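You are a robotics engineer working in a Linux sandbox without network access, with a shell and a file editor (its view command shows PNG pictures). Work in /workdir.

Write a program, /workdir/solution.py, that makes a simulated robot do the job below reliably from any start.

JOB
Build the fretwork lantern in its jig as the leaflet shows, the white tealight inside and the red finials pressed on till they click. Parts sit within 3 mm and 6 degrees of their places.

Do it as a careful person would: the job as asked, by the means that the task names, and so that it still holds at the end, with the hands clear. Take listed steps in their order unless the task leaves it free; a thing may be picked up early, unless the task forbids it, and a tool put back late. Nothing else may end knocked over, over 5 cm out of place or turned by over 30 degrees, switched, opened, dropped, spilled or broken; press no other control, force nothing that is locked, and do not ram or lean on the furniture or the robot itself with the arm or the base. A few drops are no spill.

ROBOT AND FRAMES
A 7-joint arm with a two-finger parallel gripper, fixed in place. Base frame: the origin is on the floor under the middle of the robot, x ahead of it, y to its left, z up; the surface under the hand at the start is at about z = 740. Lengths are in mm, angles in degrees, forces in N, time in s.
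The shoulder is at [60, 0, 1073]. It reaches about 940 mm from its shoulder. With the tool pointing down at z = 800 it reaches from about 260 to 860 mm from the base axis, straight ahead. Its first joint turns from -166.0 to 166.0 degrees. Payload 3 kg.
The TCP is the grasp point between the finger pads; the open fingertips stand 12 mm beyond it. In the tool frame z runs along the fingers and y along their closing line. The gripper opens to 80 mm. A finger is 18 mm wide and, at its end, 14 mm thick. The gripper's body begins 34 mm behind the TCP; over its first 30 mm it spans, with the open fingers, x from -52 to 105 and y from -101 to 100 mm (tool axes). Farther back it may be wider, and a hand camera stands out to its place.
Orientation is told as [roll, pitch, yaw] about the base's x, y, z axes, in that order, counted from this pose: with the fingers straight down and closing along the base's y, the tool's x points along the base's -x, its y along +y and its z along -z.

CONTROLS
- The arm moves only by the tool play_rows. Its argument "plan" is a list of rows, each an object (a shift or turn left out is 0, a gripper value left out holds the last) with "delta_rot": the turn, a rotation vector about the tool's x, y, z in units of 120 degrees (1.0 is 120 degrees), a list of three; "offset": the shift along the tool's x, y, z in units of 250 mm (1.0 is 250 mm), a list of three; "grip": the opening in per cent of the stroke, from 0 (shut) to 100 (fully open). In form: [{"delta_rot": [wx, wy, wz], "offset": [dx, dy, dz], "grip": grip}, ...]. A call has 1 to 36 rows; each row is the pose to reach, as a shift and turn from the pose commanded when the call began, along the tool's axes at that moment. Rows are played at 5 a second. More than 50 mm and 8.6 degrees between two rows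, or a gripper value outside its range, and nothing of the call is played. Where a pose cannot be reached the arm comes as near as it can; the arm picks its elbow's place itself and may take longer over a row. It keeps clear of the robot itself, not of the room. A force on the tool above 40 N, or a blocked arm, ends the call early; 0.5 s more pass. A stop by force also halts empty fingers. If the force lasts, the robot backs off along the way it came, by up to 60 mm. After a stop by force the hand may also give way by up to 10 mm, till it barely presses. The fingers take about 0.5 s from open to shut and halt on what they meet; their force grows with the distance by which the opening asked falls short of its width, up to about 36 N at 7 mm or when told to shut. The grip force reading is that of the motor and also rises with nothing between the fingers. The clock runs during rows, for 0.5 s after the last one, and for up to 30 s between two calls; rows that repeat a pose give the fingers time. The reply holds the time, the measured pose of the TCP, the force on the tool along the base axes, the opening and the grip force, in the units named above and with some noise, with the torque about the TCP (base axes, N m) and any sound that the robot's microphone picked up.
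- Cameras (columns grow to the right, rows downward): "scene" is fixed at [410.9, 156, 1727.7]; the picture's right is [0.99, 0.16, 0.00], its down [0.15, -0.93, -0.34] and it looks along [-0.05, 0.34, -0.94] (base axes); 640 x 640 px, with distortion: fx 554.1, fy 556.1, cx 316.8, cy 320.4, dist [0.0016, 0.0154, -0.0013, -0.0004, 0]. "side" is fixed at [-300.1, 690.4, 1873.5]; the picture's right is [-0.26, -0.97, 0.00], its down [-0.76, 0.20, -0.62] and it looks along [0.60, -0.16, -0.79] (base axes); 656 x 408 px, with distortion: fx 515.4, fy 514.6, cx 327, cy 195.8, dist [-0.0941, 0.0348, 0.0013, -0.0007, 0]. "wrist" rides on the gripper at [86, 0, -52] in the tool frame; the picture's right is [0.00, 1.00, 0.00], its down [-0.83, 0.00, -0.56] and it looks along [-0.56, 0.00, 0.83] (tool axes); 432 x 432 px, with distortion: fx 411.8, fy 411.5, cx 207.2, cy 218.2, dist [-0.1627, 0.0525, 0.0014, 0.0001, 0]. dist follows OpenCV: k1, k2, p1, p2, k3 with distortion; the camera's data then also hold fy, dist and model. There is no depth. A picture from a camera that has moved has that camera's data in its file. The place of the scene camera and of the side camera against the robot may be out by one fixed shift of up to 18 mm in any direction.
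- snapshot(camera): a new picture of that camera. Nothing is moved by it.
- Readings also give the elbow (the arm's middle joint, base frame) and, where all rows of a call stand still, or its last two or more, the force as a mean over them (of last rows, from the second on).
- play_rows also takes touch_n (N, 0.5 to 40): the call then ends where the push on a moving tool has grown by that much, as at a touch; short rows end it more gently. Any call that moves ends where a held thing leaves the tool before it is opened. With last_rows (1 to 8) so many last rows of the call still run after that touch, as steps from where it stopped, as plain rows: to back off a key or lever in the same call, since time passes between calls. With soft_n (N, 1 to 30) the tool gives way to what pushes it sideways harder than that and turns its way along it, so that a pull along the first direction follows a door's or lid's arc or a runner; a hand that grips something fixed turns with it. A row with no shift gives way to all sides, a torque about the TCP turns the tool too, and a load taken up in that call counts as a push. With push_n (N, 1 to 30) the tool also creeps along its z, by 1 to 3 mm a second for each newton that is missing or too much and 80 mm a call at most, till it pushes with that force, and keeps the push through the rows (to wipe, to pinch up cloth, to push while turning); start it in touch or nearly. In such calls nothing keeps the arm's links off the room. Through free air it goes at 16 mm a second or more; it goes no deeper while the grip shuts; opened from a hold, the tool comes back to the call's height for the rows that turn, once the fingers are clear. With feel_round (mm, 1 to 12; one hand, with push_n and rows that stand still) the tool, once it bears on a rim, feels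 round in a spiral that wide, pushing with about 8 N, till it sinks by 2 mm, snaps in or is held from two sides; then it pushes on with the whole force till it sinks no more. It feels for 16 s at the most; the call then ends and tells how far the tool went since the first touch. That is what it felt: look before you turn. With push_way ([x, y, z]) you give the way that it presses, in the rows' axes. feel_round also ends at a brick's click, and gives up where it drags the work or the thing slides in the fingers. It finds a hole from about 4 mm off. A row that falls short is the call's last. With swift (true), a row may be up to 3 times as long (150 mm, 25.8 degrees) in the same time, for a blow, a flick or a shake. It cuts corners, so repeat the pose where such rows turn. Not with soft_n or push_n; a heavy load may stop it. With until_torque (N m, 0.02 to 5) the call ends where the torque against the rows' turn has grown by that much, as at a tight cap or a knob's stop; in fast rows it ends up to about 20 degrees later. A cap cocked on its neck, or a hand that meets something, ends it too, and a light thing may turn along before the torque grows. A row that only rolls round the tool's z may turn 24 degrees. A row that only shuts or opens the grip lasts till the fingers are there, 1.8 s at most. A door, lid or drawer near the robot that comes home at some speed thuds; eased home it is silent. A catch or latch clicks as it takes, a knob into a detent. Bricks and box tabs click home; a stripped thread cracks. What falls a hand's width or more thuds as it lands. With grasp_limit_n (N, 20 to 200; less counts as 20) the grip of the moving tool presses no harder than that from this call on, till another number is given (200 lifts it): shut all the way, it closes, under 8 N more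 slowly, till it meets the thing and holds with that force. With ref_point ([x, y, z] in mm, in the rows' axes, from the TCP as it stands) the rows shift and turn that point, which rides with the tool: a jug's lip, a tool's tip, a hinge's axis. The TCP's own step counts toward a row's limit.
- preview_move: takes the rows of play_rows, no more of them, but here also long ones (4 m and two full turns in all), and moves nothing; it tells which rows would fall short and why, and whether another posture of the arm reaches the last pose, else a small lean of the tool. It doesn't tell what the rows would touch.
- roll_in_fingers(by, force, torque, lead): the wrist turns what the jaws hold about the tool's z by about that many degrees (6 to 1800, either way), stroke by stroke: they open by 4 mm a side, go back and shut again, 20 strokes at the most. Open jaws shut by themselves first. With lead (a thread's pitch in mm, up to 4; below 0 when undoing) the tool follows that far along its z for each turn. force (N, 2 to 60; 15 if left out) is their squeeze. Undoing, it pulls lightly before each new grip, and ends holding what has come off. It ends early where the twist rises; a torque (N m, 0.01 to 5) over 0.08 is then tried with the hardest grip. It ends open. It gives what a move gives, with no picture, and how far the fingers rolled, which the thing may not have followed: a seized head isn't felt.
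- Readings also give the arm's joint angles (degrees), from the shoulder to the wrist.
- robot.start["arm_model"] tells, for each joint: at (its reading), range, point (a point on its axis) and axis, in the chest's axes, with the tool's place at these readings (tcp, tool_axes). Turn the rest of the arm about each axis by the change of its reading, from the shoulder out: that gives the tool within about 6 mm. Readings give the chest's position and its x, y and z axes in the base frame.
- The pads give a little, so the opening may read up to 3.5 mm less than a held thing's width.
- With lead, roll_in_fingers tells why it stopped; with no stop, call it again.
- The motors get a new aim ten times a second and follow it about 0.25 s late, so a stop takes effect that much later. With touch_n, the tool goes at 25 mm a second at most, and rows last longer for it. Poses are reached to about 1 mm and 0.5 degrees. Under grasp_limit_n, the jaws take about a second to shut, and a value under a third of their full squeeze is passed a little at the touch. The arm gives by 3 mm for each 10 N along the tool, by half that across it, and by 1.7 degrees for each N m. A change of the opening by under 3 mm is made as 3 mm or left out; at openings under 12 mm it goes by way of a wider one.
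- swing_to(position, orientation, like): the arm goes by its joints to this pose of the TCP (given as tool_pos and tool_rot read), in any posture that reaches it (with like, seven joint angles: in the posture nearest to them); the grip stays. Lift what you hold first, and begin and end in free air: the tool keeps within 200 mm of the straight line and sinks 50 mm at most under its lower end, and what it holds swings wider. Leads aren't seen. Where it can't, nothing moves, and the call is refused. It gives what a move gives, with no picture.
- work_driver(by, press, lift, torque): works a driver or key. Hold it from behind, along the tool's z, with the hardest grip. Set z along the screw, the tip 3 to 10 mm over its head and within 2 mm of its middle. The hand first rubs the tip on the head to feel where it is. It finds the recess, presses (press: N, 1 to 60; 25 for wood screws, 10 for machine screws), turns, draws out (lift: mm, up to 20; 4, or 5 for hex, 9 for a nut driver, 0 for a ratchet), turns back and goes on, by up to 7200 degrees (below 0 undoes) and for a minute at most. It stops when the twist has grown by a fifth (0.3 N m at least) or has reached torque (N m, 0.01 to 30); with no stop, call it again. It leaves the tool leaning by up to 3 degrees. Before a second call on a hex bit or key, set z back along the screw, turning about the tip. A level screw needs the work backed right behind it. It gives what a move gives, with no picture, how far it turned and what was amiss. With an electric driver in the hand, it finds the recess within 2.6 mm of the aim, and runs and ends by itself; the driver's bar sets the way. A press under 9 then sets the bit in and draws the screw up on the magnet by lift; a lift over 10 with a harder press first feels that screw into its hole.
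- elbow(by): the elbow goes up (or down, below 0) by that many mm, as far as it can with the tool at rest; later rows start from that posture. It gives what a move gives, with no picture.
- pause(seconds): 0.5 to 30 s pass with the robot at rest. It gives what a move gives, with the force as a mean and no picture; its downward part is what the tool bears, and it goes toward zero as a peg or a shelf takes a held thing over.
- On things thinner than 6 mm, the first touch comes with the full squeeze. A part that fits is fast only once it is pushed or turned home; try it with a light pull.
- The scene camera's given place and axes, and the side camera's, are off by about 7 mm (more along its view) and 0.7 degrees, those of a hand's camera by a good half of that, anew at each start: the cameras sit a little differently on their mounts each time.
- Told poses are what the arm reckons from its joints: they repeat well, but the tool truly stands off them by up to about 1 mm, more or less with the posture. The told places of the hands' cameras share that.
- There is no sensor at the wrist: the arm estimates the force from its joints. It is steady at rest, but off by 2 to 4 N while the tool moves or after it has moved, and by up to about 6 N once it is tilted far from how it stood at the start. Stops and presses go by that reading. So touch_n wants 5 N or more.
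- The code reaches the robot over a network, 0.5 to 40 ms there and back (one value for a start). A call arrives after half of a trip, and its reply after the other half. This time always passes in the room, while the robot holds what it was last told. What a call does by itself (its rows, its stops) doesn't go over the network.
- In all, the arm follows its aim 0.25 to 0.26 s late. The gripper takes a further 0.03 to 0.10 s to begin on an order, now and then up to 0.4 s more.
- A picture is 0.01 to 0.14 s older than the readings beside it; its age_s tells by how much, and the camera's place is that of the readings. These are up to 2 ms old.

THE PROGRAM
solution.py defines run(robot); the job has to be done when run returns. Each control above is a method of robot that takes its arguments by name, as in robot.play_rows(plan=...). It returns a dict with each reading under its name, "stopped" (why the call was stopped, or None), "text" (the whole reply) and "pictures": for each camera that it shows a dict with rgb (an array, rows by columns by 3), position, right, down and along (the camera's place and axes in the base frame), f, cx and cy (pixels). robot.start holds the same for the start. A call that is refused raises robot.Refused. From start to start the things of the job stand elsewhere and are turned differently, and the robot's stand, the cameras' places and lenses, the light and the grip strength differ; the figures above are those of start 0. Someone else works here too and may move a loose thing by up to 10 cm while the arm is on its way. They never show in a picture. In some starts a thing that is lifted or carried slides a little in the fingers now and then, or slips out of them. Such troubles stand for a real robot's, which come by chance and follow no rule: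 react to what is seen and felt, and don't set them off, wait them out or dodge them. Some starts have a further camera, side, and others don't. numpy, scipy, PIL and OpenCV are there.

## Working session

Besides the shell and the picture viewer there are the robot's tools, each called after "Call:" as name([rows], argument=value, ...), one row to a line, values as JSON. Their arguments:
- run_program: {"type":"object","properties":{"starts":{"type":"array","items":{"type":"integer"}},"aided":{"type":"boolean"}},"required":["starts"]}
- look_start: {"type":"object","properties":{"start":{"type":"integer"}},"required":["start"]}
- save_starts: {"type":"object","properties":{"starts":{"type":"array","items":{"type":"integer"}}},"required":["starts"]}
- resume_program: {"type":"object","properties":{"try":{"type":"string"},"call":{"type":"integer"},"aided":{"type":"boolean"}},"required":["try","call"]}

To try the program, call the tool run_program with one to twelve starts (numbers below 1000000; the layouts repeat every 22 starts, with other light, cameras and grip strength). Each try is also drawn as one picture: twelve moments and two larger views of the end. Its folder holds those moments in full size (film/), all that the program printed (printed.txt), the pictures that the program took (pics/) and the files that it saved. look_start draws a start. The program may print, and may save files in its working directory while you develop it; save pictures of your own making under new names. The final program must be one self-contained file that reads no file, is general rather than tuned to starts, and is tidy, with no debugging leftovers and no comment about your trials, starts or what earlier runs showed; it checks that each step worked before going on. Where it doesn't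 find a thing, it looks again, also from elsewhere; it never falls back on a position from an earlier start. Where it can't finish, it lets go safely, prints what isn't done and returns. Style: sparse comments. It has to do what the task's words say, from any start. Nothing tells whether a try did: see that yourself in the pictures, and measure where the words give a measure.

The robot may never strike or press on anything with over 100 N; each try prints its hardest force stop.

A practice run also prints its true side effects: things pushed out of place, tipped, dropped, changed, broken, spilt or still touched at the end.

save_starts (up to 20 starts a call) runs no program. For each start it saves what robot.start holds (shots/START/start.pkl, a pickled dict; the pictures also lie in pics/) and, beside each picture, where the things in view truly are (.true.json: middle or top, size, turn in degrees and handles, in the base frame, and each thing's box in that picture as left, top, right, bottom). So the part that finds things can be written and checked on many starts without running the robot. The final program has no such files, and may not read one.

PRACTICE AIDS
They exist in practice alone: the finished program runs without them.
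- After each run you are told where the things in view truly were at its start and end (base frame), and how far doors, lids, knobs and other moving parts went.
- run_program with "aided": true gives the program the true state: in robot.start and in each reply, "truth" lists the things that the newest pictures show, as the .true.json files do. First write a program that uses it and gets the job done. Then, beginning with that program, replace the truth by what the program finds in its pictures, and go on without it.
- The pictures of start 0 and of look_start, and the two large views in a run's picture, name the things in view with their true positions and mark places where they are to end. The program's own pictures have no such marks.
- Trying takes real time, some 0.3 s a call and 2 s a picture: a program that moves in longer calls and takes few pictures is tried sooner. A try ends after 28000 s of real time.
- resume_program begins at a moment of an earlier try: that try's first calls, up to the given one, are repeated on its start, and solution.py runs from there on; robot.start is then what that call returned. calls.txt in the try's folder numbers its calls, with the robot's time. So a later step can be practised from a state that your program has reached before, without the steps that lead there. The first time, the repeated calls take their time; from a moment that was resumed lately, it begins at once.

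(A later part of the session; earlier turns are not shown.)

```bash
cd /workdir && cat mk && wc -l src/*.py dev/*.py && cat src/10_core.py src/20_view.py
```

```text
#!/bin/bash
cd /workdir
if [ "$1" = final ]; then cat src/*.py | grep -v '^ *note(' > solution.py; else cat src/*.py dev/debug.py "$@" > solution.py; fi
python3 -m pyflakes solution.py 2>/dev/null | head; python3 -c "import ast;ast.parse(open('solution.py').read())"; wc -l solution.py
   141 src/10_core.py
   247 src/20_view.py
    94 src/30_arm.py
   124 src/40_kit.py
    60 src/50_room.py
   185 src/60_bench.py
   143 src/70_hand.py
   108 src/75_grasp.py
   220 src/80_take.py
   181 src/85_mend.py
   120 src/90_job.py
    84 dev/debug.py
    15 dev/drop.py
    29 dev/e1.py
    31 dev/e2.py
    22 dev/e3.py
    38 dev/e4.py
    13 dev/e5.py
    10 dev/e6.py
    30 dev/e7.py
    17 dev/e8.py
    22 dev/e9.py
    25 dev/f1.py
     5 dev/f2.py
    38 dev/lib0.py
     2 dev/p1.py
     6 dev/p2.py
     4 dev/p3.py
    23 dev/res.py
  2037 total
"""Builds the fretwork lantern: tealight, posts, panels, roof, finials."""
import contextlib

import cv2
import numpy as np
from scipy import ndimage
from scipy.optimize import least_squares
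from scipy.spatial.transform import Rotation

X, Y, Z = np.eye(3)
TOOL_DOWN = np.diag([-1.0, 1.0, -1.0])


class Trouble(Exception):
    """A step that could not be done."""


class Mishap(Trouble):
    """Something went wrong that a fresh look may put right."""


def vec(*v):
    return np.array(v, float)


def unit(v):
    return v / np.linalg.norm(v, axis=-1, keepdims=True)


def turn(rotvec):
    return Rotation.from_rotvec(np.asarray(rotvec, float), degrees=True).as_matrix()


def turn_of(R):
    return Rotation.from_matrix(R).as_rotvec(degrees=True)


def Rz(angle):
    return turn(Z * angle)


def tool(yaw, pitch=0.0, roll=0.0):
    return Rotation.from_euler("xyz", [roll, pitch, yaw], degrees=True).as_matrix() @ TOOL_DOWN


def heading(v):
    return float(np.degrees(np.arctan2(v[1], v[0])))


def wrap(angle, period=360.0):
    return (angle + period / 2) % period - period / 2


def best(scored):
    return max(scored, key=lambda item: item[0])


class Pose:
    def __init__(self, p=(0, 0, 0), R=np.eye(3)):
        self.p, self.R = np.array(p, float), np.array(R, float)

    def __matmul__(self, other):
        return Pose(self(other.p), self.R @ other.R)

    def __call__(self, points):
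        return np.asarray(points, float) @ self.R.T + self.p

    def __add__(self, shift):
        return Pose(self.p + shift, self.R)

    def inv(self):
        return Pose(-self.R.T @ self.p, self.R.T)

    def nudged(self, d):
        """Shifted by d[:3] and turned by d[3:], both in its own axes."""
        return self @ Pose(d[:3], turn(d[3:6]))

    def toward(self, other, share):
        return Pose(self.p + (other.p - self.p) * share, self.R @ turn(turn_of(self.R.T @ other.R) * share))

    def gap(self, other):
        return np.linalg.norm(other.p - self.p), np.linalg.norm(turn_of(self.R.T @ other.R))

    def at_height(self, z):
        return Pose([self.p[0], self.p[1], z], self.R)

    def turned(self, frame, angle):
        """Turned about the frame's z axis."""
        return frame @ Pose(R=Rz(angle)) @ frame.inv() @ self

    @property
    def yaw(self):
        return heading(self.R[:, 0])


class Chain:
    """Kinematics of the arm, for many postures at once."""

    def __init__(self, start):
        model = start["arm_model"]
        chest = Pose(start["chest position"], np.array(start["chest axes"]).T)
        self.zero = np.array(model["at"])
        self.low, self.high = np.array(model["range"]).T
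        self.points = chest(model["point"])
        self.axes = unit(np.array(model["axis"]) @ chest.R.T)
        self.tcp = chest @ Pose(model["tcp"], np.array(model["tool_axes"]).T)
        self.cross = np.array([np.cross(a, np.eye(3)).T for a in self.axes])

    def forward(self, q):
        angle = np.radians(np.atleast_2d(q) - self.zero)
        R, t = np.tile(np.eye(3), (len(angle), 1, 1)), np.zeros((len(angle), 3))
        axes, points = [], []
        for a, axis, point, K in zip(angle.T, self.axes, self.points, self.cross):
            axes.append(R @ axis)
            points.append(R @ point + t)
            R = R @ (np.eye(3) + np.sin(a)[:, None, None] * K + (1 - np.cos(a))[:, None, None] * (K @ K))
            t = points[-1] - R @ point
        return R @ self.tcp.p + t, R @ self.tcp.R, np.stack(axes, 1), np.stack(points, 1)

    def inverse(self, poses, seed=None):
        """Easy postures for the poses, and by how many degrees each stays off the joint limits."""
        p, R = np.array([a.p for a in poses]), np.array([a.R for a in poses])
        if seed is None:
            q = np.tile(vec(0, 15, 0, 115, 0, 50, 0), (len(p), 1))
            wrist = p - 207 * R[:, :, 2]
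            q[:, 0] = np.degrees(np.arctan2(wrist[:, 1], wrist[:, 0] - self.points[0, 0]))
            middle = (self.low[6] + self.high[6]) / 2
            q[:, 6] = middle + wrap(q[:, 0] - np.degrees(np.arctan2(-R[:, 0, 1], R[:, 1, 1])) - middle)
        else:
            q = np.broadcast_to(seed, (len(p), 7)).copy()
        for step in range(40):
            p_now, R_now, axes, points = self.forward(q)
            miss = np.c_[(p - p_now) / 300, Rotation.from_matrix(R @ R_now.transpose(0, 2, 1)).as_rotvec()]
            J = np.concatenate([np.cross(axes, p_now[:, None] - points) / 300, axes], 2).transpose(0, 2, 1)
            wish = np.clip(self.low + 25 - q, 0, None) - np.clip(q - self.high + 25, 0, None)
            wish = np.radians(wish - np.clip(q * vec(0, 0, 0.3, 0, 0.06, 0, 0), -4, 4)) * (step < 32)
            gain = np.linalg.solve(J @ J.transpose(0, 2, 1) + 1e-3 * np.eye(6), miss[..., None] - J @ wish[..., None])
            dq = np.degrees(wish + (J.transpose(0, 2, 1) @ gain)[..., 0])
            q = np.clip(q + dq / np.maximum(1, np.abs(dq).max(1, keepdims=True) / 20), self.low, self.high)
        spare = np.minimum(q - self.low - vec(0, 0, 0, 24, 0, 0, 0), self.high - q).min(1)
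        return q, np.where(np.abs(miss).max(1) < 2e-3, spare, -1.0)


# ---------------------------------------------------------------- pictures

class View:
    """A picture with its lens and the camera's pose."""

    def __init__(self, picture, pose=None):
        self.rgb = np.asarray(picture["rgb"])
        self.smooth = cv2.GaussianBlur(self.rgb.astype(np.float32), (0, 0), 0.6)
        axes = np.array([picture["right"], picture["down"], picture["along"]]).T
        self.pose = pose or Pose(picture["position"], Rotation.from_matrix(axes).as_matrix())
        self.focal = vec(picture["f"], picture.get("fy", picture["f"]))
        self.centre = vec(picture["cx"], picture["cy"])
        self.dist = np.array(picture.get("dist", np.zeros(5)), float)
        self.hidden = np.zeros(self.rgb.shape[:2], np.uint8)
        self.hand, self.evidence = None, {}
        self.depth = np.full(self.hidden.shape, np.inf)

    def project(self, points, pose=None):
        pose = pose or self.pose
        c = (np.asarray(points, float) - pose.p) @ pose.R
        depth = np.maximum(c[..., 2], 1e-3)
        x, y = np.clip(c[..., 0] / depth, -1.2, 1.2), np.clip(c[..., 1] / depth, -1.2, 1.2)
        k1, k2, p1, p2, k3 = self.dist
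        r = x * x + y * y
        g = 1 + r * (k1 + r * (k2 + r * k3))
        bent = [x * g + 2 * p1 * x * y + p2 * (r + 2 * x * x), y * g + p1 * (r + 2 * y * y) + 2 * p2 * x * y]
        return np.stack(bent, -1) * self.focal + self.centre

    def rays(self, pixels):
        flat = (np.asarray(pixels, float).reshape(-1, 1, 2) - self.centre) / self.focal
        flat = cv2.undistortPoints(flat, np.eye(3), self.dist)[:, 0]
        return np.c_[flat, np.ones(len(flat))] @ self.pose.R.T

    def on_level(self, pixels, z):
        rays = self.rays(pixels)
        return self.pose.p + rays * ((z - self.pose.p[2]) / rays[:, 2])[:, None]

    def sample(self, pixels, image=None):
        uv = np.asarray(pixels, np.float32)
        image = self.smooth if image is None else image
        flat = uv.reshape(-1, uv.shape[-2], 2)
        out = cv2.remap(image, flat[..., 0], flat[..., 1], cv2.INTER_LINEAR, borderMode=cv2.BORDER_REPLICATE)
        return out.reshape(uv.shape[:-1] + image.shape[2:])

    def nearest(self, pixels, image):
        at = np.clip(np.rint(pixels), 0, np.array(image.shape[1::-1]) - 1).astype(int)
        return image[at[..., 1], at[..., 0]]

    def sees(self, pixels, border=3):
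        inside = ((pixels >= border) & (pixels < np.array(self.rgb.shape[1::-1]) - border)).all(-1)
        return inside & (self.nearest(pixels, self.hidden) == 0)

    def block(self, boxes):
        """Notes for each pixel how far ahead the nearest of the boxes is."""
        rays = self.rays(np.indices(self.depth.shape)[::-1].reshape(2, -1).T)
        for box in boxes:
            ends = (np.outer((-1, 1), box.half) - box.pose.inv()(self.pose.p))[..., None] / (rays @ box.pose.R).T
            enter, leave = ends.min(0).max(0), ends.max(0).min(0)
            self.depth = np.minimum(self.depth, np.where((enter > 0) & (enter < leave), enter, np.inf).reshape(self.depth.shape))

    def unblocked(self, points, pixels):
        return (points - self.pose.p) @ self.pose.R[:, 2] < self.nearest(pixels, self.depth) + 5

    def cover(self, points, mask=None, grow=2):
        """Marks the convex hull of the points in the mask, by default as hidden."""
        mask = self.hidden if mask is None else mask
        hull = cv2.convexHull(np.rint(self.project(points)).astype(np.int32))
        cv2.fillConvexPoly(mask, hull, 1)
        if grow:
            cv2.polylines(mask, [hull], True, 1, 2 * grow + 1)
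        return mask


class Edges:
    """Points on a thing's outline: place, direction, way out, and the change of colour on the way out."""

    def __init__(self, at, along, out, change):
        self.at = np.array(at, float).reshape(-1, 3)
        self.along, self.out, self.change = (
            np.broadcast_to(np.asarray(a, float), self.at.shape) for a in (along, out, change))

    def __len__(self):
        return len(self.at)

    def __add__(self, other):
        return Edges(*(np.vstack(pair) for pair in zip(self.parts(), other.parts())))

    def __radd__(self, zero):
        return self

    def __getitem__(self, pick):
        return Edges(*(a[pick] for a in self.parts()))

    def parts(self):
        return self.at, self.along, self.out, self.change

    def placed(self, pose):
        return Edges(pose(self.at), self.along @ pose.R.T, self.out @ pose.R.T, self.change)

    def facing(self, eye):
        """The sine by which each edge's outer side looks at the eye."""
        return (unit(eye - self.at) * self.out).sum(1)


def line(a, b, out, change, step=2.5):
    a, b = np.asarray(a, float), np.asarray(b, float)
    return Edges(np.linspace(a, b, max(2, int(np.linalg.norm(b - a) / step) + 1)), unit(b - a), out, change)


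def circle(centre, radius, change, count=24):
    a = np.linspace(0, 2 * np.pi, count, endpoint=False)
    out = np.c_[np.cos(a), np.sin(a), 0 * a]
    return Edges(np.asarray(centre, float) + radius * out, np.cross(Z, out), out, change)


def oblong(centre, half_x, half_y, change, step=2.5, trim=1.5):
    centre = np.asarray(centre, float)
    return sum(line(centre + s * a * u - (b - trim) * v, centre + s * a * u + (b - trim) * v, s * u, change, step)
               for a, u, b, v in ((half_x, X, half_y, Y), (half_y, Y, half_x, X)) for s in (1, -1))


def corners(low, high):
    return np.array([[x, y, z] for x in (low[0], high[0]) for y in (low[1], high[1]) for z in (low[2], high[2])], float)


def normals(view, edges):
    uv = view.project(edges.at)
    t = view.project(edges.at + 0.2 * edges.along) - uv
    n = np.c_[-t[:, 1], t[:, 0]] / (np.linalg.norm(t, axis=1, keepdims=True) + 1e-9)
    side = ((view.project(edges.at + 0.2 * edges.out) - uv) * n).sum(1)
    return uv, n * np.where(side < 0, -1, 1)[:, None]


def contrast(step, change):
    """How strongly a colour step is of the expected kind; no expectation takes any step."""
    size = np.linalg.norm(change, axis=-1)
    return np.where(size > 0, (step * change).sum(-1) / (size + 1e-9), 0.6 * np.linalg.norm(step, axis=-1))


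def trace(view, edges, reach):
    """Looks across each edge for the step in colour. Gives pixels, normals, found and in view."""
    uv, n = normals(view, edges)
    s = np.arange(-reach - 1.5, reach + 1.6, 0.25)
    profile = view.sample(uv[:, None] + n[:, None] * s[:, None])
    step, s = contrast(profile[:, 4:] - profile[:, :-4], edges.change[:, None]), s[2:-2]
    best = (step * (1 - 0.4 * (s / (reach + 1)) ** 2)).argmax(1)
    peak = step[np.arange(len(best)), best]
    weight = np.clip(step - 0.6 * peak[:, None], 0, None) * (np.abs(s - s[best][:, None]) < 1.6)
    offset = (weight * s).sum(1) / (weight.sum(1) + 1e-9)
    found = uv + n * offset[:, None]
    seen = view.sees(uv) & view.unblocked(edges.at, uv)
    return found, n, seen & view.sees(found) & (peak > 2.5) & (np.abs(offset) < reach), seen


def response(view, edges, shifts, gap=2.0):
    """For each shift of the edges, how well the picture bears them out (to 1)."""
    uv, n = view.project(edges.at + shifts[:, None]), gap * normals(view, edges)[1]
    step = contrast(view.sample(uv + n) - view.sample(uv - n), edges.change)
    return (np.clip(step / 20, -0.5, 1) * view.sees(uv)).mean(1)


def grid(frame, reach, step):
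    """Shifts in the frame's plane."""
    span = step * np.arange(-np.ceil(reach / step), np.ceil(reach / step) + 1)
    return (span[:, None, None] * frame.R[:, 0] + span[:, None] * frame.R[:, 1]).reshape(-1, 3)


def fit(sights, place, spread, reaches=(5, 3, 2, 1.5), start=None):
    """Fits the pose place(x) to (view, edges) pairs; spread is how far each of x is expected to go.

    Gives x and the share of the edges in view that agree with it.
    """
    spread = np.asarray(spread, float)
    x = np.zeros(len(spread)) if start is None else np.array(start, float)
    for reach in reaches:
        traced = [(view, edges.at, *trace(view, edges.placed(place(x)), reach)) for view, edges in sights]

        def misses(x):
            pose = place(x)
            return np.concatenate([((view.project(pose(at[ok])) - found[ok]) * n[ok]).sum(1)
                                   for view, at, found, n, ok, _ in traced])

        soft = max(0.4, reach / 5)
        x = least_squares(lambda x: np.r_[soften(misses(x), soft), x / spread], x, method="lm", max_nfev=200).x
    in_view = sum(seen.sum() for *_, seen in traced)
    return x, (np.abs(misses(x)) < 1.0).sum() / max(in_view, 8)


def soften(miss, scale):
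    """Residuals whose squares add up to a Cauchy loss."""
    return np.sign(miss) * scale * np.sqrt(np.log1p((miss / scale) ** 2))


def lathe(*profile):
    """Points round the z axis for (radius, height) pairs."""
    return np.vstack([circle([0, 0, z], r, 0, 48).at for r, z in profile])


def silhouette(pieces, eye, change, step=2.0):
    """The outline of convex pieces, each given by its points, as seen from the eye."""
    ahead = unit(np.vstack(pieces).mean(0) - eye)
    across = np.linalg.svd(ahead[None])[2][1:]

    def flat(points):
        return (500 * ((points - eye) @ across.T) / ((points - eye) @ ahead)[:, None]).astype(np.float32)

    rims = [piece[cv2.convexHull(flat(piece), returnPoints=False)[:, 0]] for piece in pieces]
    outline = []
    for rim in rims:
        sides = np.roll(rim, -1, 0) - rim
        ends = np.cumsum(np.linalg.norm(np.cross(sides, ahead), axis=1))
        marks = np.arange(step / 2, ends[-1], step)
        i = np.searchsorted(ends, marks)
        at = rim[i] + sides[i] * (1 - (ends[i] - marks) / np.diff(ends, prepend=0)[i])[:, None]
        out = unit(np.cross(sides[i], at - eye))
        out *= np.sign(((at - rim.mean(0)) * out).sum(1))[:, None]
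        free = np.ones(len(at), bool)
        for other in (flat(other) for other in rims if other is not rim):
            free &= [cv2.pointPolygonTest(other, uv.tolist(), True) < -0.5 for uv in flat(at)]
        outline.append(Edges(at, np.cross(out, unit(at - eye)), out, change)[free])
    return sum(outline)


def refine(views, shape, pose, frame, spread, reaches=(5, 3, 2, 1.5)):
    """Fits a shape's pose; spread is its expected shift and turn in the frame. Gives the share that agrees, and the pose."""
    def place(x):
        return frame.nudged(x) @ frame.inv() @ pose

    x = np.zeros(6)
    for stage in (reaches[:2], reaches[2:]):
        x, share = fit([(view, shape.edges(view, place(x))) for view in views], place, spread, stage, x)
    return share, place(x)


def locate(view, shape, guesses, frame, reach, spread):
    """Searches the frame's plane round each guess, and refines the best."""
    pixel = np.linalg.norm(frame.p - view.pose.p) / view.focal[0]
    gap = np.clip(reach / pixel / 10, 1.5, 4)
    shifts, found = grid(frame, reach, gap * pixel), []
    for guess in guesses:
        score = response(view, shape.edges(view, guess).placed(guess), shifts, gap)
        score -= 0.05 * np.linalg.norm(shifts, axis=1) / reach
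        found.append((score.max(), guess, shifts[score.argmax()]))
    found.sort(key=lambda item: -item[0])
    return best(refine([view], shape, guess + shift, frame + shift, spread) for _, guess, shift in found[:3])
```

```bash
cd /workdir && cat src/30_arm.py src/40_kit.py src/50_room.py
```

```text
# ---------------------------------------------------------------- the arm

FINGER_HALF, FINGER_END, PAD_THICK = 9.0, 9.5, 9.43
TILT = np.radians(34.25)
MOUNT = Pose([86.4, 0, -52], [[0, -np.cos(TILT), -np.sin(TILT)], [1, 0, 0], [0, -np.sin(TILT), np.cos(TILT)]])


class Arm:
    """Moves and looks in true coordinates, given the joints' zero errors and the camera's true mount."""

    def __init__(self, robot):
        self.robot, self.chain = robot, Chain(robot.start)
        self.mount, self.joint_error = MOUNT, np.zeros(7)
        self.read(robot.start)
        self.aim = self.pose

    def read(self, reply):
        self.reply, self.stopped = reply, reply.get("stopped")
        roll, pitch, yaw = reply["tool_rot"]
        self.told = Pose(reply["tool_pos"], tool(yaw, pitch, roll))
        self.q, self.width = np.array(reply["joint angles"], float), float(reply["width"])
        self.force = np.array(reply["contact_force"], float)
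        self.joints = [a[0] for a in self.chain.forward(self.q)[2:]]
        self.pose = self.corrected(self.told, self.joints, self.joint_error)

    @staticmethod
    def corrected(told, joints, error):
        axes, points = joints
        return Pose(told.p + np.radians(error) @ np.cross(axes, told.p - points), turn(error @ axes) @ told.R)

    def play(self, poses, grip=None, **options):
        back = self.aim.inv()
        rows = [{"offset": (d.p / 250).tolist(), "delta_rot": (turn_of(d.R) / 120).tolist()}
                for d in (back @ pose for pose in poses)]
        if grip is not None:
            for row in rows:
                row["grip"] = float(np.clip(grip / 0.8, 0, 100))
        self.read(self.robot.play_rows(plan=rows, **options))
        self.aim = self.pose if self.stopped else poses[-1]
        return not self.stopped

    def move(self, *path, step=40.0, rest=0, **options):
        """Straight lines through the poses, step mm a row. False if something stopped it."""
        poses, last = [], self.aim
        for goal in path:
            far, round_by = last.gap(goal)
            count = max(1, int(np.ceil(max(far / step, round_by / 8))))
            poses += [last.toward(goal, (i + 1) / count) for i in range(count)]
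            last = goal
        poses += [last] * rest
        return all(self.play(poses[i:i + 36], **options) for i in range(0, len(poses), 36))

    def settle(self, goal, point=(0, 0, 0), within=0.6):
        """Takes out what the servos leave over, for a point that rides with the tool."""
        for gain in (1.0, 0.6, 0.5, 0.4):
            miss = goal(point) - self.pose(point)
            if np.linalg.norm(miss * vec(1, 1, 0.4)) < within:
                break
            self.aim = goal + -gain * miss
            self.move(goal)
        self.aim = goal

    def swing(self, posture):
        path = [Pose(p, R) for p, R in zip(*self.chain.forward(np.linspace(self.q, posture, 12))[:2])]
        angles = Rotation.from_matrix(path[-1].R @ TOOL_DOWN).as_euler("xyz", degrees=True)
        try:
            self.read(self.robot.swing_to(position=path[-1].p.tolist(), orientation=angles.tolist(), like=posture.tolist()))
        except self.robot.Refused:
            note("REFUSED", None, self.q, posture)
            return self.move(*path, touch_n=15)
        self.aim = self.pose
        return not self.stopped

    def grip(self, opening, limit=200):
        self.play([self.aim] * 2, opening, grasp_limit_n=limit)
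        return self.width

    def look(self):
        picture = self.robot.snapshot(camera="wrist")["pictures"]["wrist"]
        view = View(picture)
        view.told = Pose(self.told.p, view.pose.R @ MOUNT.R.T)
        view.joints, view.width = self.joints, self.width
        view.hand = self.corrected(view.told, self.joints, self.joint_error)
        view.pose = view.hand @ self.mount
        for side in (1, -1):
            inner = side * (self.width / 2 - 1.5)
            view.cover(view.hand(corners([-10, inner, -12], [10, inner + side * 17, FINGER_END + 1])))
            view.cover(view.hand(corners([-11, inner + side * 8, -30], [11, inner + side * 30, -4])))
        return view

    def overview(self, camera="scene"):
        return View(self.robot.snapshot(camera=camera)["pictures"][camera])


# ---------------------------------------------------------------- the kit
# The site's frame lies on the table under the jig's middle, with y toward the racks.

TABLE, BASE_TOP, RECESS, POST_HEIGHT, PEG_TOP, ROOF_THICK, SPAN = 740.0, 22.0, 14.5, 100.0, 122.0, 10.0, 48.0
TENON, SLOT_DEPTH = 17.0, 20.0
RACK_PLACES, POST_ROW, PANEL_ROW = (-84, -28, 28, 84), 170.0, 290.0
CORNERS = ((-1, -1), (1, -1), (1, 1), (-1, 1))
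ANY, LIGHTER, DARKER = (0, 0, 0), (1, 1, 1), (-1, -1, -1)
OFF_WOOD, ONTO_WOOD, OFF_RED, OFF_PINE = (-1, 0, 0.8), (0.7, 0, -1), (-1, 1.3, 0), (-1, -1, 0.3)


class Box:
    def __init__(self, low, high, pose=Pose()):
        low, high = np.asarray(low, float), np.asarray(high, float)
        self.pose, self.half = pose @ Pose((low + high) / 2), (high - low) / 2

    def placed(self, pose, grow=0.0):
        return Box(-self.half - grow, self.half + grow, pose @ self.pose)

    def corners(self, grow=0.0):
        return self.pose(corners(-self.half - grow, self.half + grow))


class Shape:
    """Convex pieces, the change of colour off their outline, marks on faces that look up, a point to press on,
    and by colour some points that show it."""

    def __init__(self, name, pieces, change, marks=None, top=None, **dabs):
        self.name, self.pieces, self.change, self.marks, self.top, self.dabs = name, pieces, change, marks, top, dabs
        self.boxes = [Box(piece.min(0), piece.max(0)) for piece in pieces]
        self.middle = self.boxes[0].pose.p

    def edges(self, view, pose):
        eye = pose.inv()(view.pose.p)
        edges = silhouette(self.pieces, eye, self.change, max(1.0, np.linalg.norm(eye - self.middle) / 150))
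        return edges + self.marks if self.marks and eye[2] > self.marks.at[:, 2].max() else edges


def square(half, bottom, top):
    return corners([-half, -half, bottom], [half, half, top])


def rings(count, *profile):
    return np.vstack([circle([0, 0, z], r, 0, count).at for r, z in profile])


def mirrored(*points):
    return np.array([(side * x, 0, z) for x, z in points for side in (1, -1)], float)


TEALIGHT = Shape("tealight", [lathe((19.1, 0), (19.1, 17))], ANY, circle([0, 0, 17], 19.1, DARKER, 48), white=rings(8, (16, 16), (8, 16)))
PEG = Shape("peg", [lathe((3.6, POST_HEIGHT), (3.6, PEG_TOP - 5), (1.7, PEG_TOP))], OFF_PINE)
POST = Shape("post", [square(10, 0, POST_HEIGHT), np.vstack([square(6, -15, 0), square(4.3, -17, -15)]), *PEG.pieces], ANY, top=PEG_TOP * Z,
             dark=np.vstack([square(3, -14, -7), *(square(8, z, z + 19) for z in (2, 40, 79))]), pine=np.outer(range(104, 121, 2), Z))
PANEL = Shape("panel", [np.vstack([corners([-42.5, -2, 3], [42.5, 2, 99.5]), corners([-39.5, -2, 0], [39.5, 2, 3])])], OFF_PINE, top=99.5 * Z,
              pine=mirrored((12, 4), (38, 5), (39, 28), (39, 50), (39, 72), (39, 96), (12, 96), (24, 81), (28, 75)),
              dark=mirrored((4, 78), (23, 20), (8, 20)))
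ROOF = Shape("roof", [np.vstack([square(65, 0, ROOF_THICK - 1.5), square(63.5, 0, ROOF_THICK)]), lathe((23.3, ROOF_THICK), (23.3, 28.5), (22, 30))],
             OFF_WOOD, sum(circle([i * SPAN, j * SPAN, 9.6], 4, (1, 0, 0), 16) for i, j in CORNERS), (-14, -14, 30),
             dark=np.vstack([square(62, 2, 8), rings(4, (62, 5), (21, 28)), rings(8, (45, 5))]))
FINIAL = Shape("finial", [lathe((9.7, 0), (9.8, 13), (8.3, 17.6), (3.4, 22)), lathe((3.4, 22), (2.6, 25))], OFF_RED, top=25 * Z,
               red=rings(6, (8.5, 1), (8.5, 13), (1.5, 23)))
KIT = {TEALIGHT: 1, POST: 4, PANEL: 4, ROOF: 1, FINIAL: 4}
LOOSE = (TEALIGHT, ROOF, FINIAL)

JIG = [Box([-45, -84, 0], [45, 84, 12]), Box([-84, -45, 0], [84, 45, 12]), Box([-65, -65, 0], [65, 65, BASE_TOP])]
LANTERN = Box([-66, -66, 0], [66, 66, 157])
RACKS = [Box([-120, POST_ROW - 22, 0], [120, POST_ROW + 22, 22]), Box([-110, PANEL_ROW - 55, 0], [110, PANEL_ROW + 55, 24])]
RACK_ENDS = [(Pose([-110, PANEL_ROW, 0], Rz(180)), 55), (Pose([-120, POST_ROW, 0], Rz(180)), 22)]
LANE = Box([-225, -400, 0], [-185, 400, 200])
SCREWS = sum(circle([i * a, j * b, 12.05], 3.56, ONTO_WOOD, 16) for i, j in CORNERS for a, b in ((74.78, 32.88), (32.88, 74.78)))
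BASE_MARKS = sum(oblong([i * SPAN, j * SPAN, BASE_TOP - 1], 6.3, 6.3, (1, 0, 0)) for i, j in CORNERS)
BASE_IN_JIG = Shape("base", [box.corners() for box in JIG], OFF_WOOD, SCREWS + BASE_MARKS)
POST_PLACES = [Pose([x, POST_ROW, BASE_TOP]) for x in RACK_PLACES]
PANEL_PLACES = [Pose([x, PANEL_ROW, 4], Rz(90)) for x in RACK_PLACES]
SITE = Shape("site", [box.corners() for box in JIG + RACKS] + [place(POST.pieces[0]) for place in POST_PLACES]
             + [place(PANEL.pieces[0]) for place in PANEL_PLACES], OFF_WOOD)
LEAN = Pose(R=turn(30 * Y))
LEAFLET = Shape("leaflet", [LEAN(corners([0, -212, 0], [1, 212, 305]))], DARKER)
LEAFLET_STAND = [Box([0, -212, 0], [4, 212, 306], LEAN), Box([0, -212, -5], [190, 212, 0]), Box([0, -130, 0], [165, 130, 306], LEAN)]
LYING, ON_SHOULDER = Pose([-12.5, 0, 9.8], turn(90 * Y)), Pose([-12, 0, 13.1], turn(106.5 * Y))
AT_REST = {TEALIGHT: Pose(), POST: Pose([-50, 0, 10], turn(90 * Y)), PANEL: Pose([-50, 0, 42.5], turn(90 * Y)), ROOF: Pose(), FINIAL: LYING}
STEADY = {TEALIGHT: 120, ROOF: 25}
ON_TABLE = (30, 30, 0.01, 0.01, 0.01, 30)


def warmth(rgb):
    return np.log((rgb[..., 0] + 4) / (rgb[..., 2] + 4))


def colours(view):
    """Masks of what is wooden, dark wood, pine, red and white, told against the grey of the table."""
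    rgb, clear = view.smooth, view.hidden == 0
    grey = clear & (np.abs(warmth(rgb)) < 0.4) & (rgb.sum(2) > 0.7 * np.percentile(rgb.sum(2)[clear], 70))
    rgb = rgb * (128 / np.median(rgb[grey], axis=0))
    ruddy, yellow = -np.diff(np.log(rgb + 4)).transpose(2, 0, 1)
    red = rgb @ vec(1, -2, 1) > 0.19 * rgb.sum(2) + 10
    pine = (yellow > np.maximum(0.3, 1.4 * ruddy)) & (ruddy < 0.42)
    white = (rgb.min(2) > 165) | ((rgb[..., 0] > 140) & (np.abs(warmth(rgb) - 0.16) < 0.09))
    masks = {"wood": (warmth(rgb) > 0.42) & ~red, "dark": (ruddy > 0.38) & ~pine & ~red, "pine": pine, "red": red, "white": white}
    return {colour: mask & clear for colour, mask in masks.items()}


def find_site(view, near, reach, yaws):
    """Matches the plan of jig and racks to the wooden parts of the picture. Gives the pose and the match (to 1)."""
    step, size = 4.0, 95
    span = step * np.arange(-size - reach // step, size + reach // step + 1)
    uv = view.project(np.stack(np.broadcast_arrays(near[0] + span, near[1] + span[:, None], TABLE + 20), -1))
    seen = view.sees(uv).astype(np.float32)
    wood = (2 * view.sample(uv, colours(view)["wood"].astype(np.float32)) - 1) * seen
    found = (-1, None)
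    for yaw in yaws:
        plan = np.zeros((2 * size + 1,) * 2, np.uint8)
        for box in JIG + RACKS:
            cv2.fillConvexPoly(plan, cv2.convexHull(np.rint((box.corners(-2) @ Rz(yaw).T)[:, :2] / step + size).astype(np.int32)), 1)
        plan = 2 * plan.astype(np.float32) - cv2.dilate(plan, cv2.getStructuringElement(cv2.MORPH_ELLIPSE, (15, 15)))
        score = cv2.matchTemplate(wood, plan, cv2.TM_CCORR)
        _, top, _, (i, j) = cv2.minMaxLoc(score)
        if top > found[0]:
            in_view = (np.abs(plan) * seen[j:j + len(plan), i:i + len(plan)]).sum()
            found = top, Pose([near[0] + span[i + size], near[1] + span[j + size], TABLE], Rz(yaw)), top / in_view
    return found[1:]


# ---------------------------------------------------------------- keeping clear

BODY = [Box([-32, -103, -105], [32, 103, -60]), Box([-26, -102, -60], [26, 102, -34]), Box([-54, -45, -95], [-26, 45, -41]),
        Box([26, -18, -95], [110, 18, -40]), Box([-52, -98, -155], [52, 112, -105]), Box([-52, -52, -295], [52, 52, -155])]
FINGER = [Box([-half, 0, back], [half, thick, front])
          for half, thick, back, front in ((9, 14, -6, 12), (10, 17.5, -10, -6), (10, 21, -15, -10), (11, 26.5, -34, -15))]
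FOREARM = [Box([-400, -62, -62], [-58, 135, 62])] + [Box([-58, -62, -28], [58, 135, 28], Pose(R=turn(angle * Y))) for angle in (0, 60, 120)]
FAR_ENOUGH = 40.0


def table_top(height=TABLE):
    return Box([-1500, -1500, -100], [1500, 1500, height])


def stacked(boxes):
    return np.array([b.pose.p for b in boxes]), np.array([b.pose.R for b in boxes]), np.array([b.half for b in boxes])


def carried(boxes, p, R):
    """The boxes at each of the poses: middles, axes and half sizes, by pose and box."""
    middle, axes, half = stacked(boxes)
    return p[:, None] + middle @ R.transpose(0, 2, 1), R[:, None] @ axes, np.tile(half, (len(p), 1, 1))


def fingers(p, R, width):
    sides = (carried(FINGER, p + side[:, :, 1] * np.reshape(width, (-1, 1)) / 2, side) for side in (R, R @ Rz(180)))
    return [np.concatenate(pair, 1) for pair in zip(*sides)]


def links(chain, q):
    _, _, axes, points = chain.forward(q)
    return carried(FOREARM, points[:, 5], np.stack([axes[:, 4], axes[:, 5], np.cross(axes[:, 4], axes[:, 5])], -1))


def clearance(moving, fixed):
    """By pose, the least gap between the moving boxes and the fixed ones; negative where they overlap."""
    (p, R, half), (fixed_p, fixed_R, fixed_half) = moving, stacked(fixed)
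    extent, fixed_extent = (np.abs(R) * half[..., None, :]).sum(-1), (np.abs(fixed_R) * fixed_half[:, None]).sum(-1)
    rough = (np.abs(p[:, :, None] - fixed_p) - extent[:, :, None] - fixed_extent).max(-1)
    n, k, m = np.nonzero(rough < FAR_ENOUGH)
    a, b = R[n, k].transpose(0, 2, 1), fixed_R[m].transpose(0, 2, 1)
    ways = np.concatenate([a, b, unit(np.cross(a[:, :, None], b[:, None]).reshape(-1, 9, 3) + 1e-7)], 1)
    gaps = (np.abs(ways @ (p[n, k] - fixed_p[m])[..., None]) - np.abs(ways @ R[n, k]) @ half[n, k, :, None]
            - np.abs(ways @ fixed_R[m]) @ fixed_half[m, :, None])
    least = np.full(len(p), FAR_ENOUGH)
    np.minimum.at(least, n, gaps.max((1, 2), initial=-1e3))
    return least


def distances(points, boxes):
    """For each point, how far it is from the nearest of the boxes."""
    middle, axes, half = stacked(boxes)
    beyond = np.abs(np.einsum("nmi,mij->nmj", points[:, None] - middle, axes)) - half
    return np.linalg.norm(beyond.clip(0), axis=2).min(1)


def as_arrays(poses):
    return np.array([a.p for a in poses]), np.array([a.R for a in poses])
```

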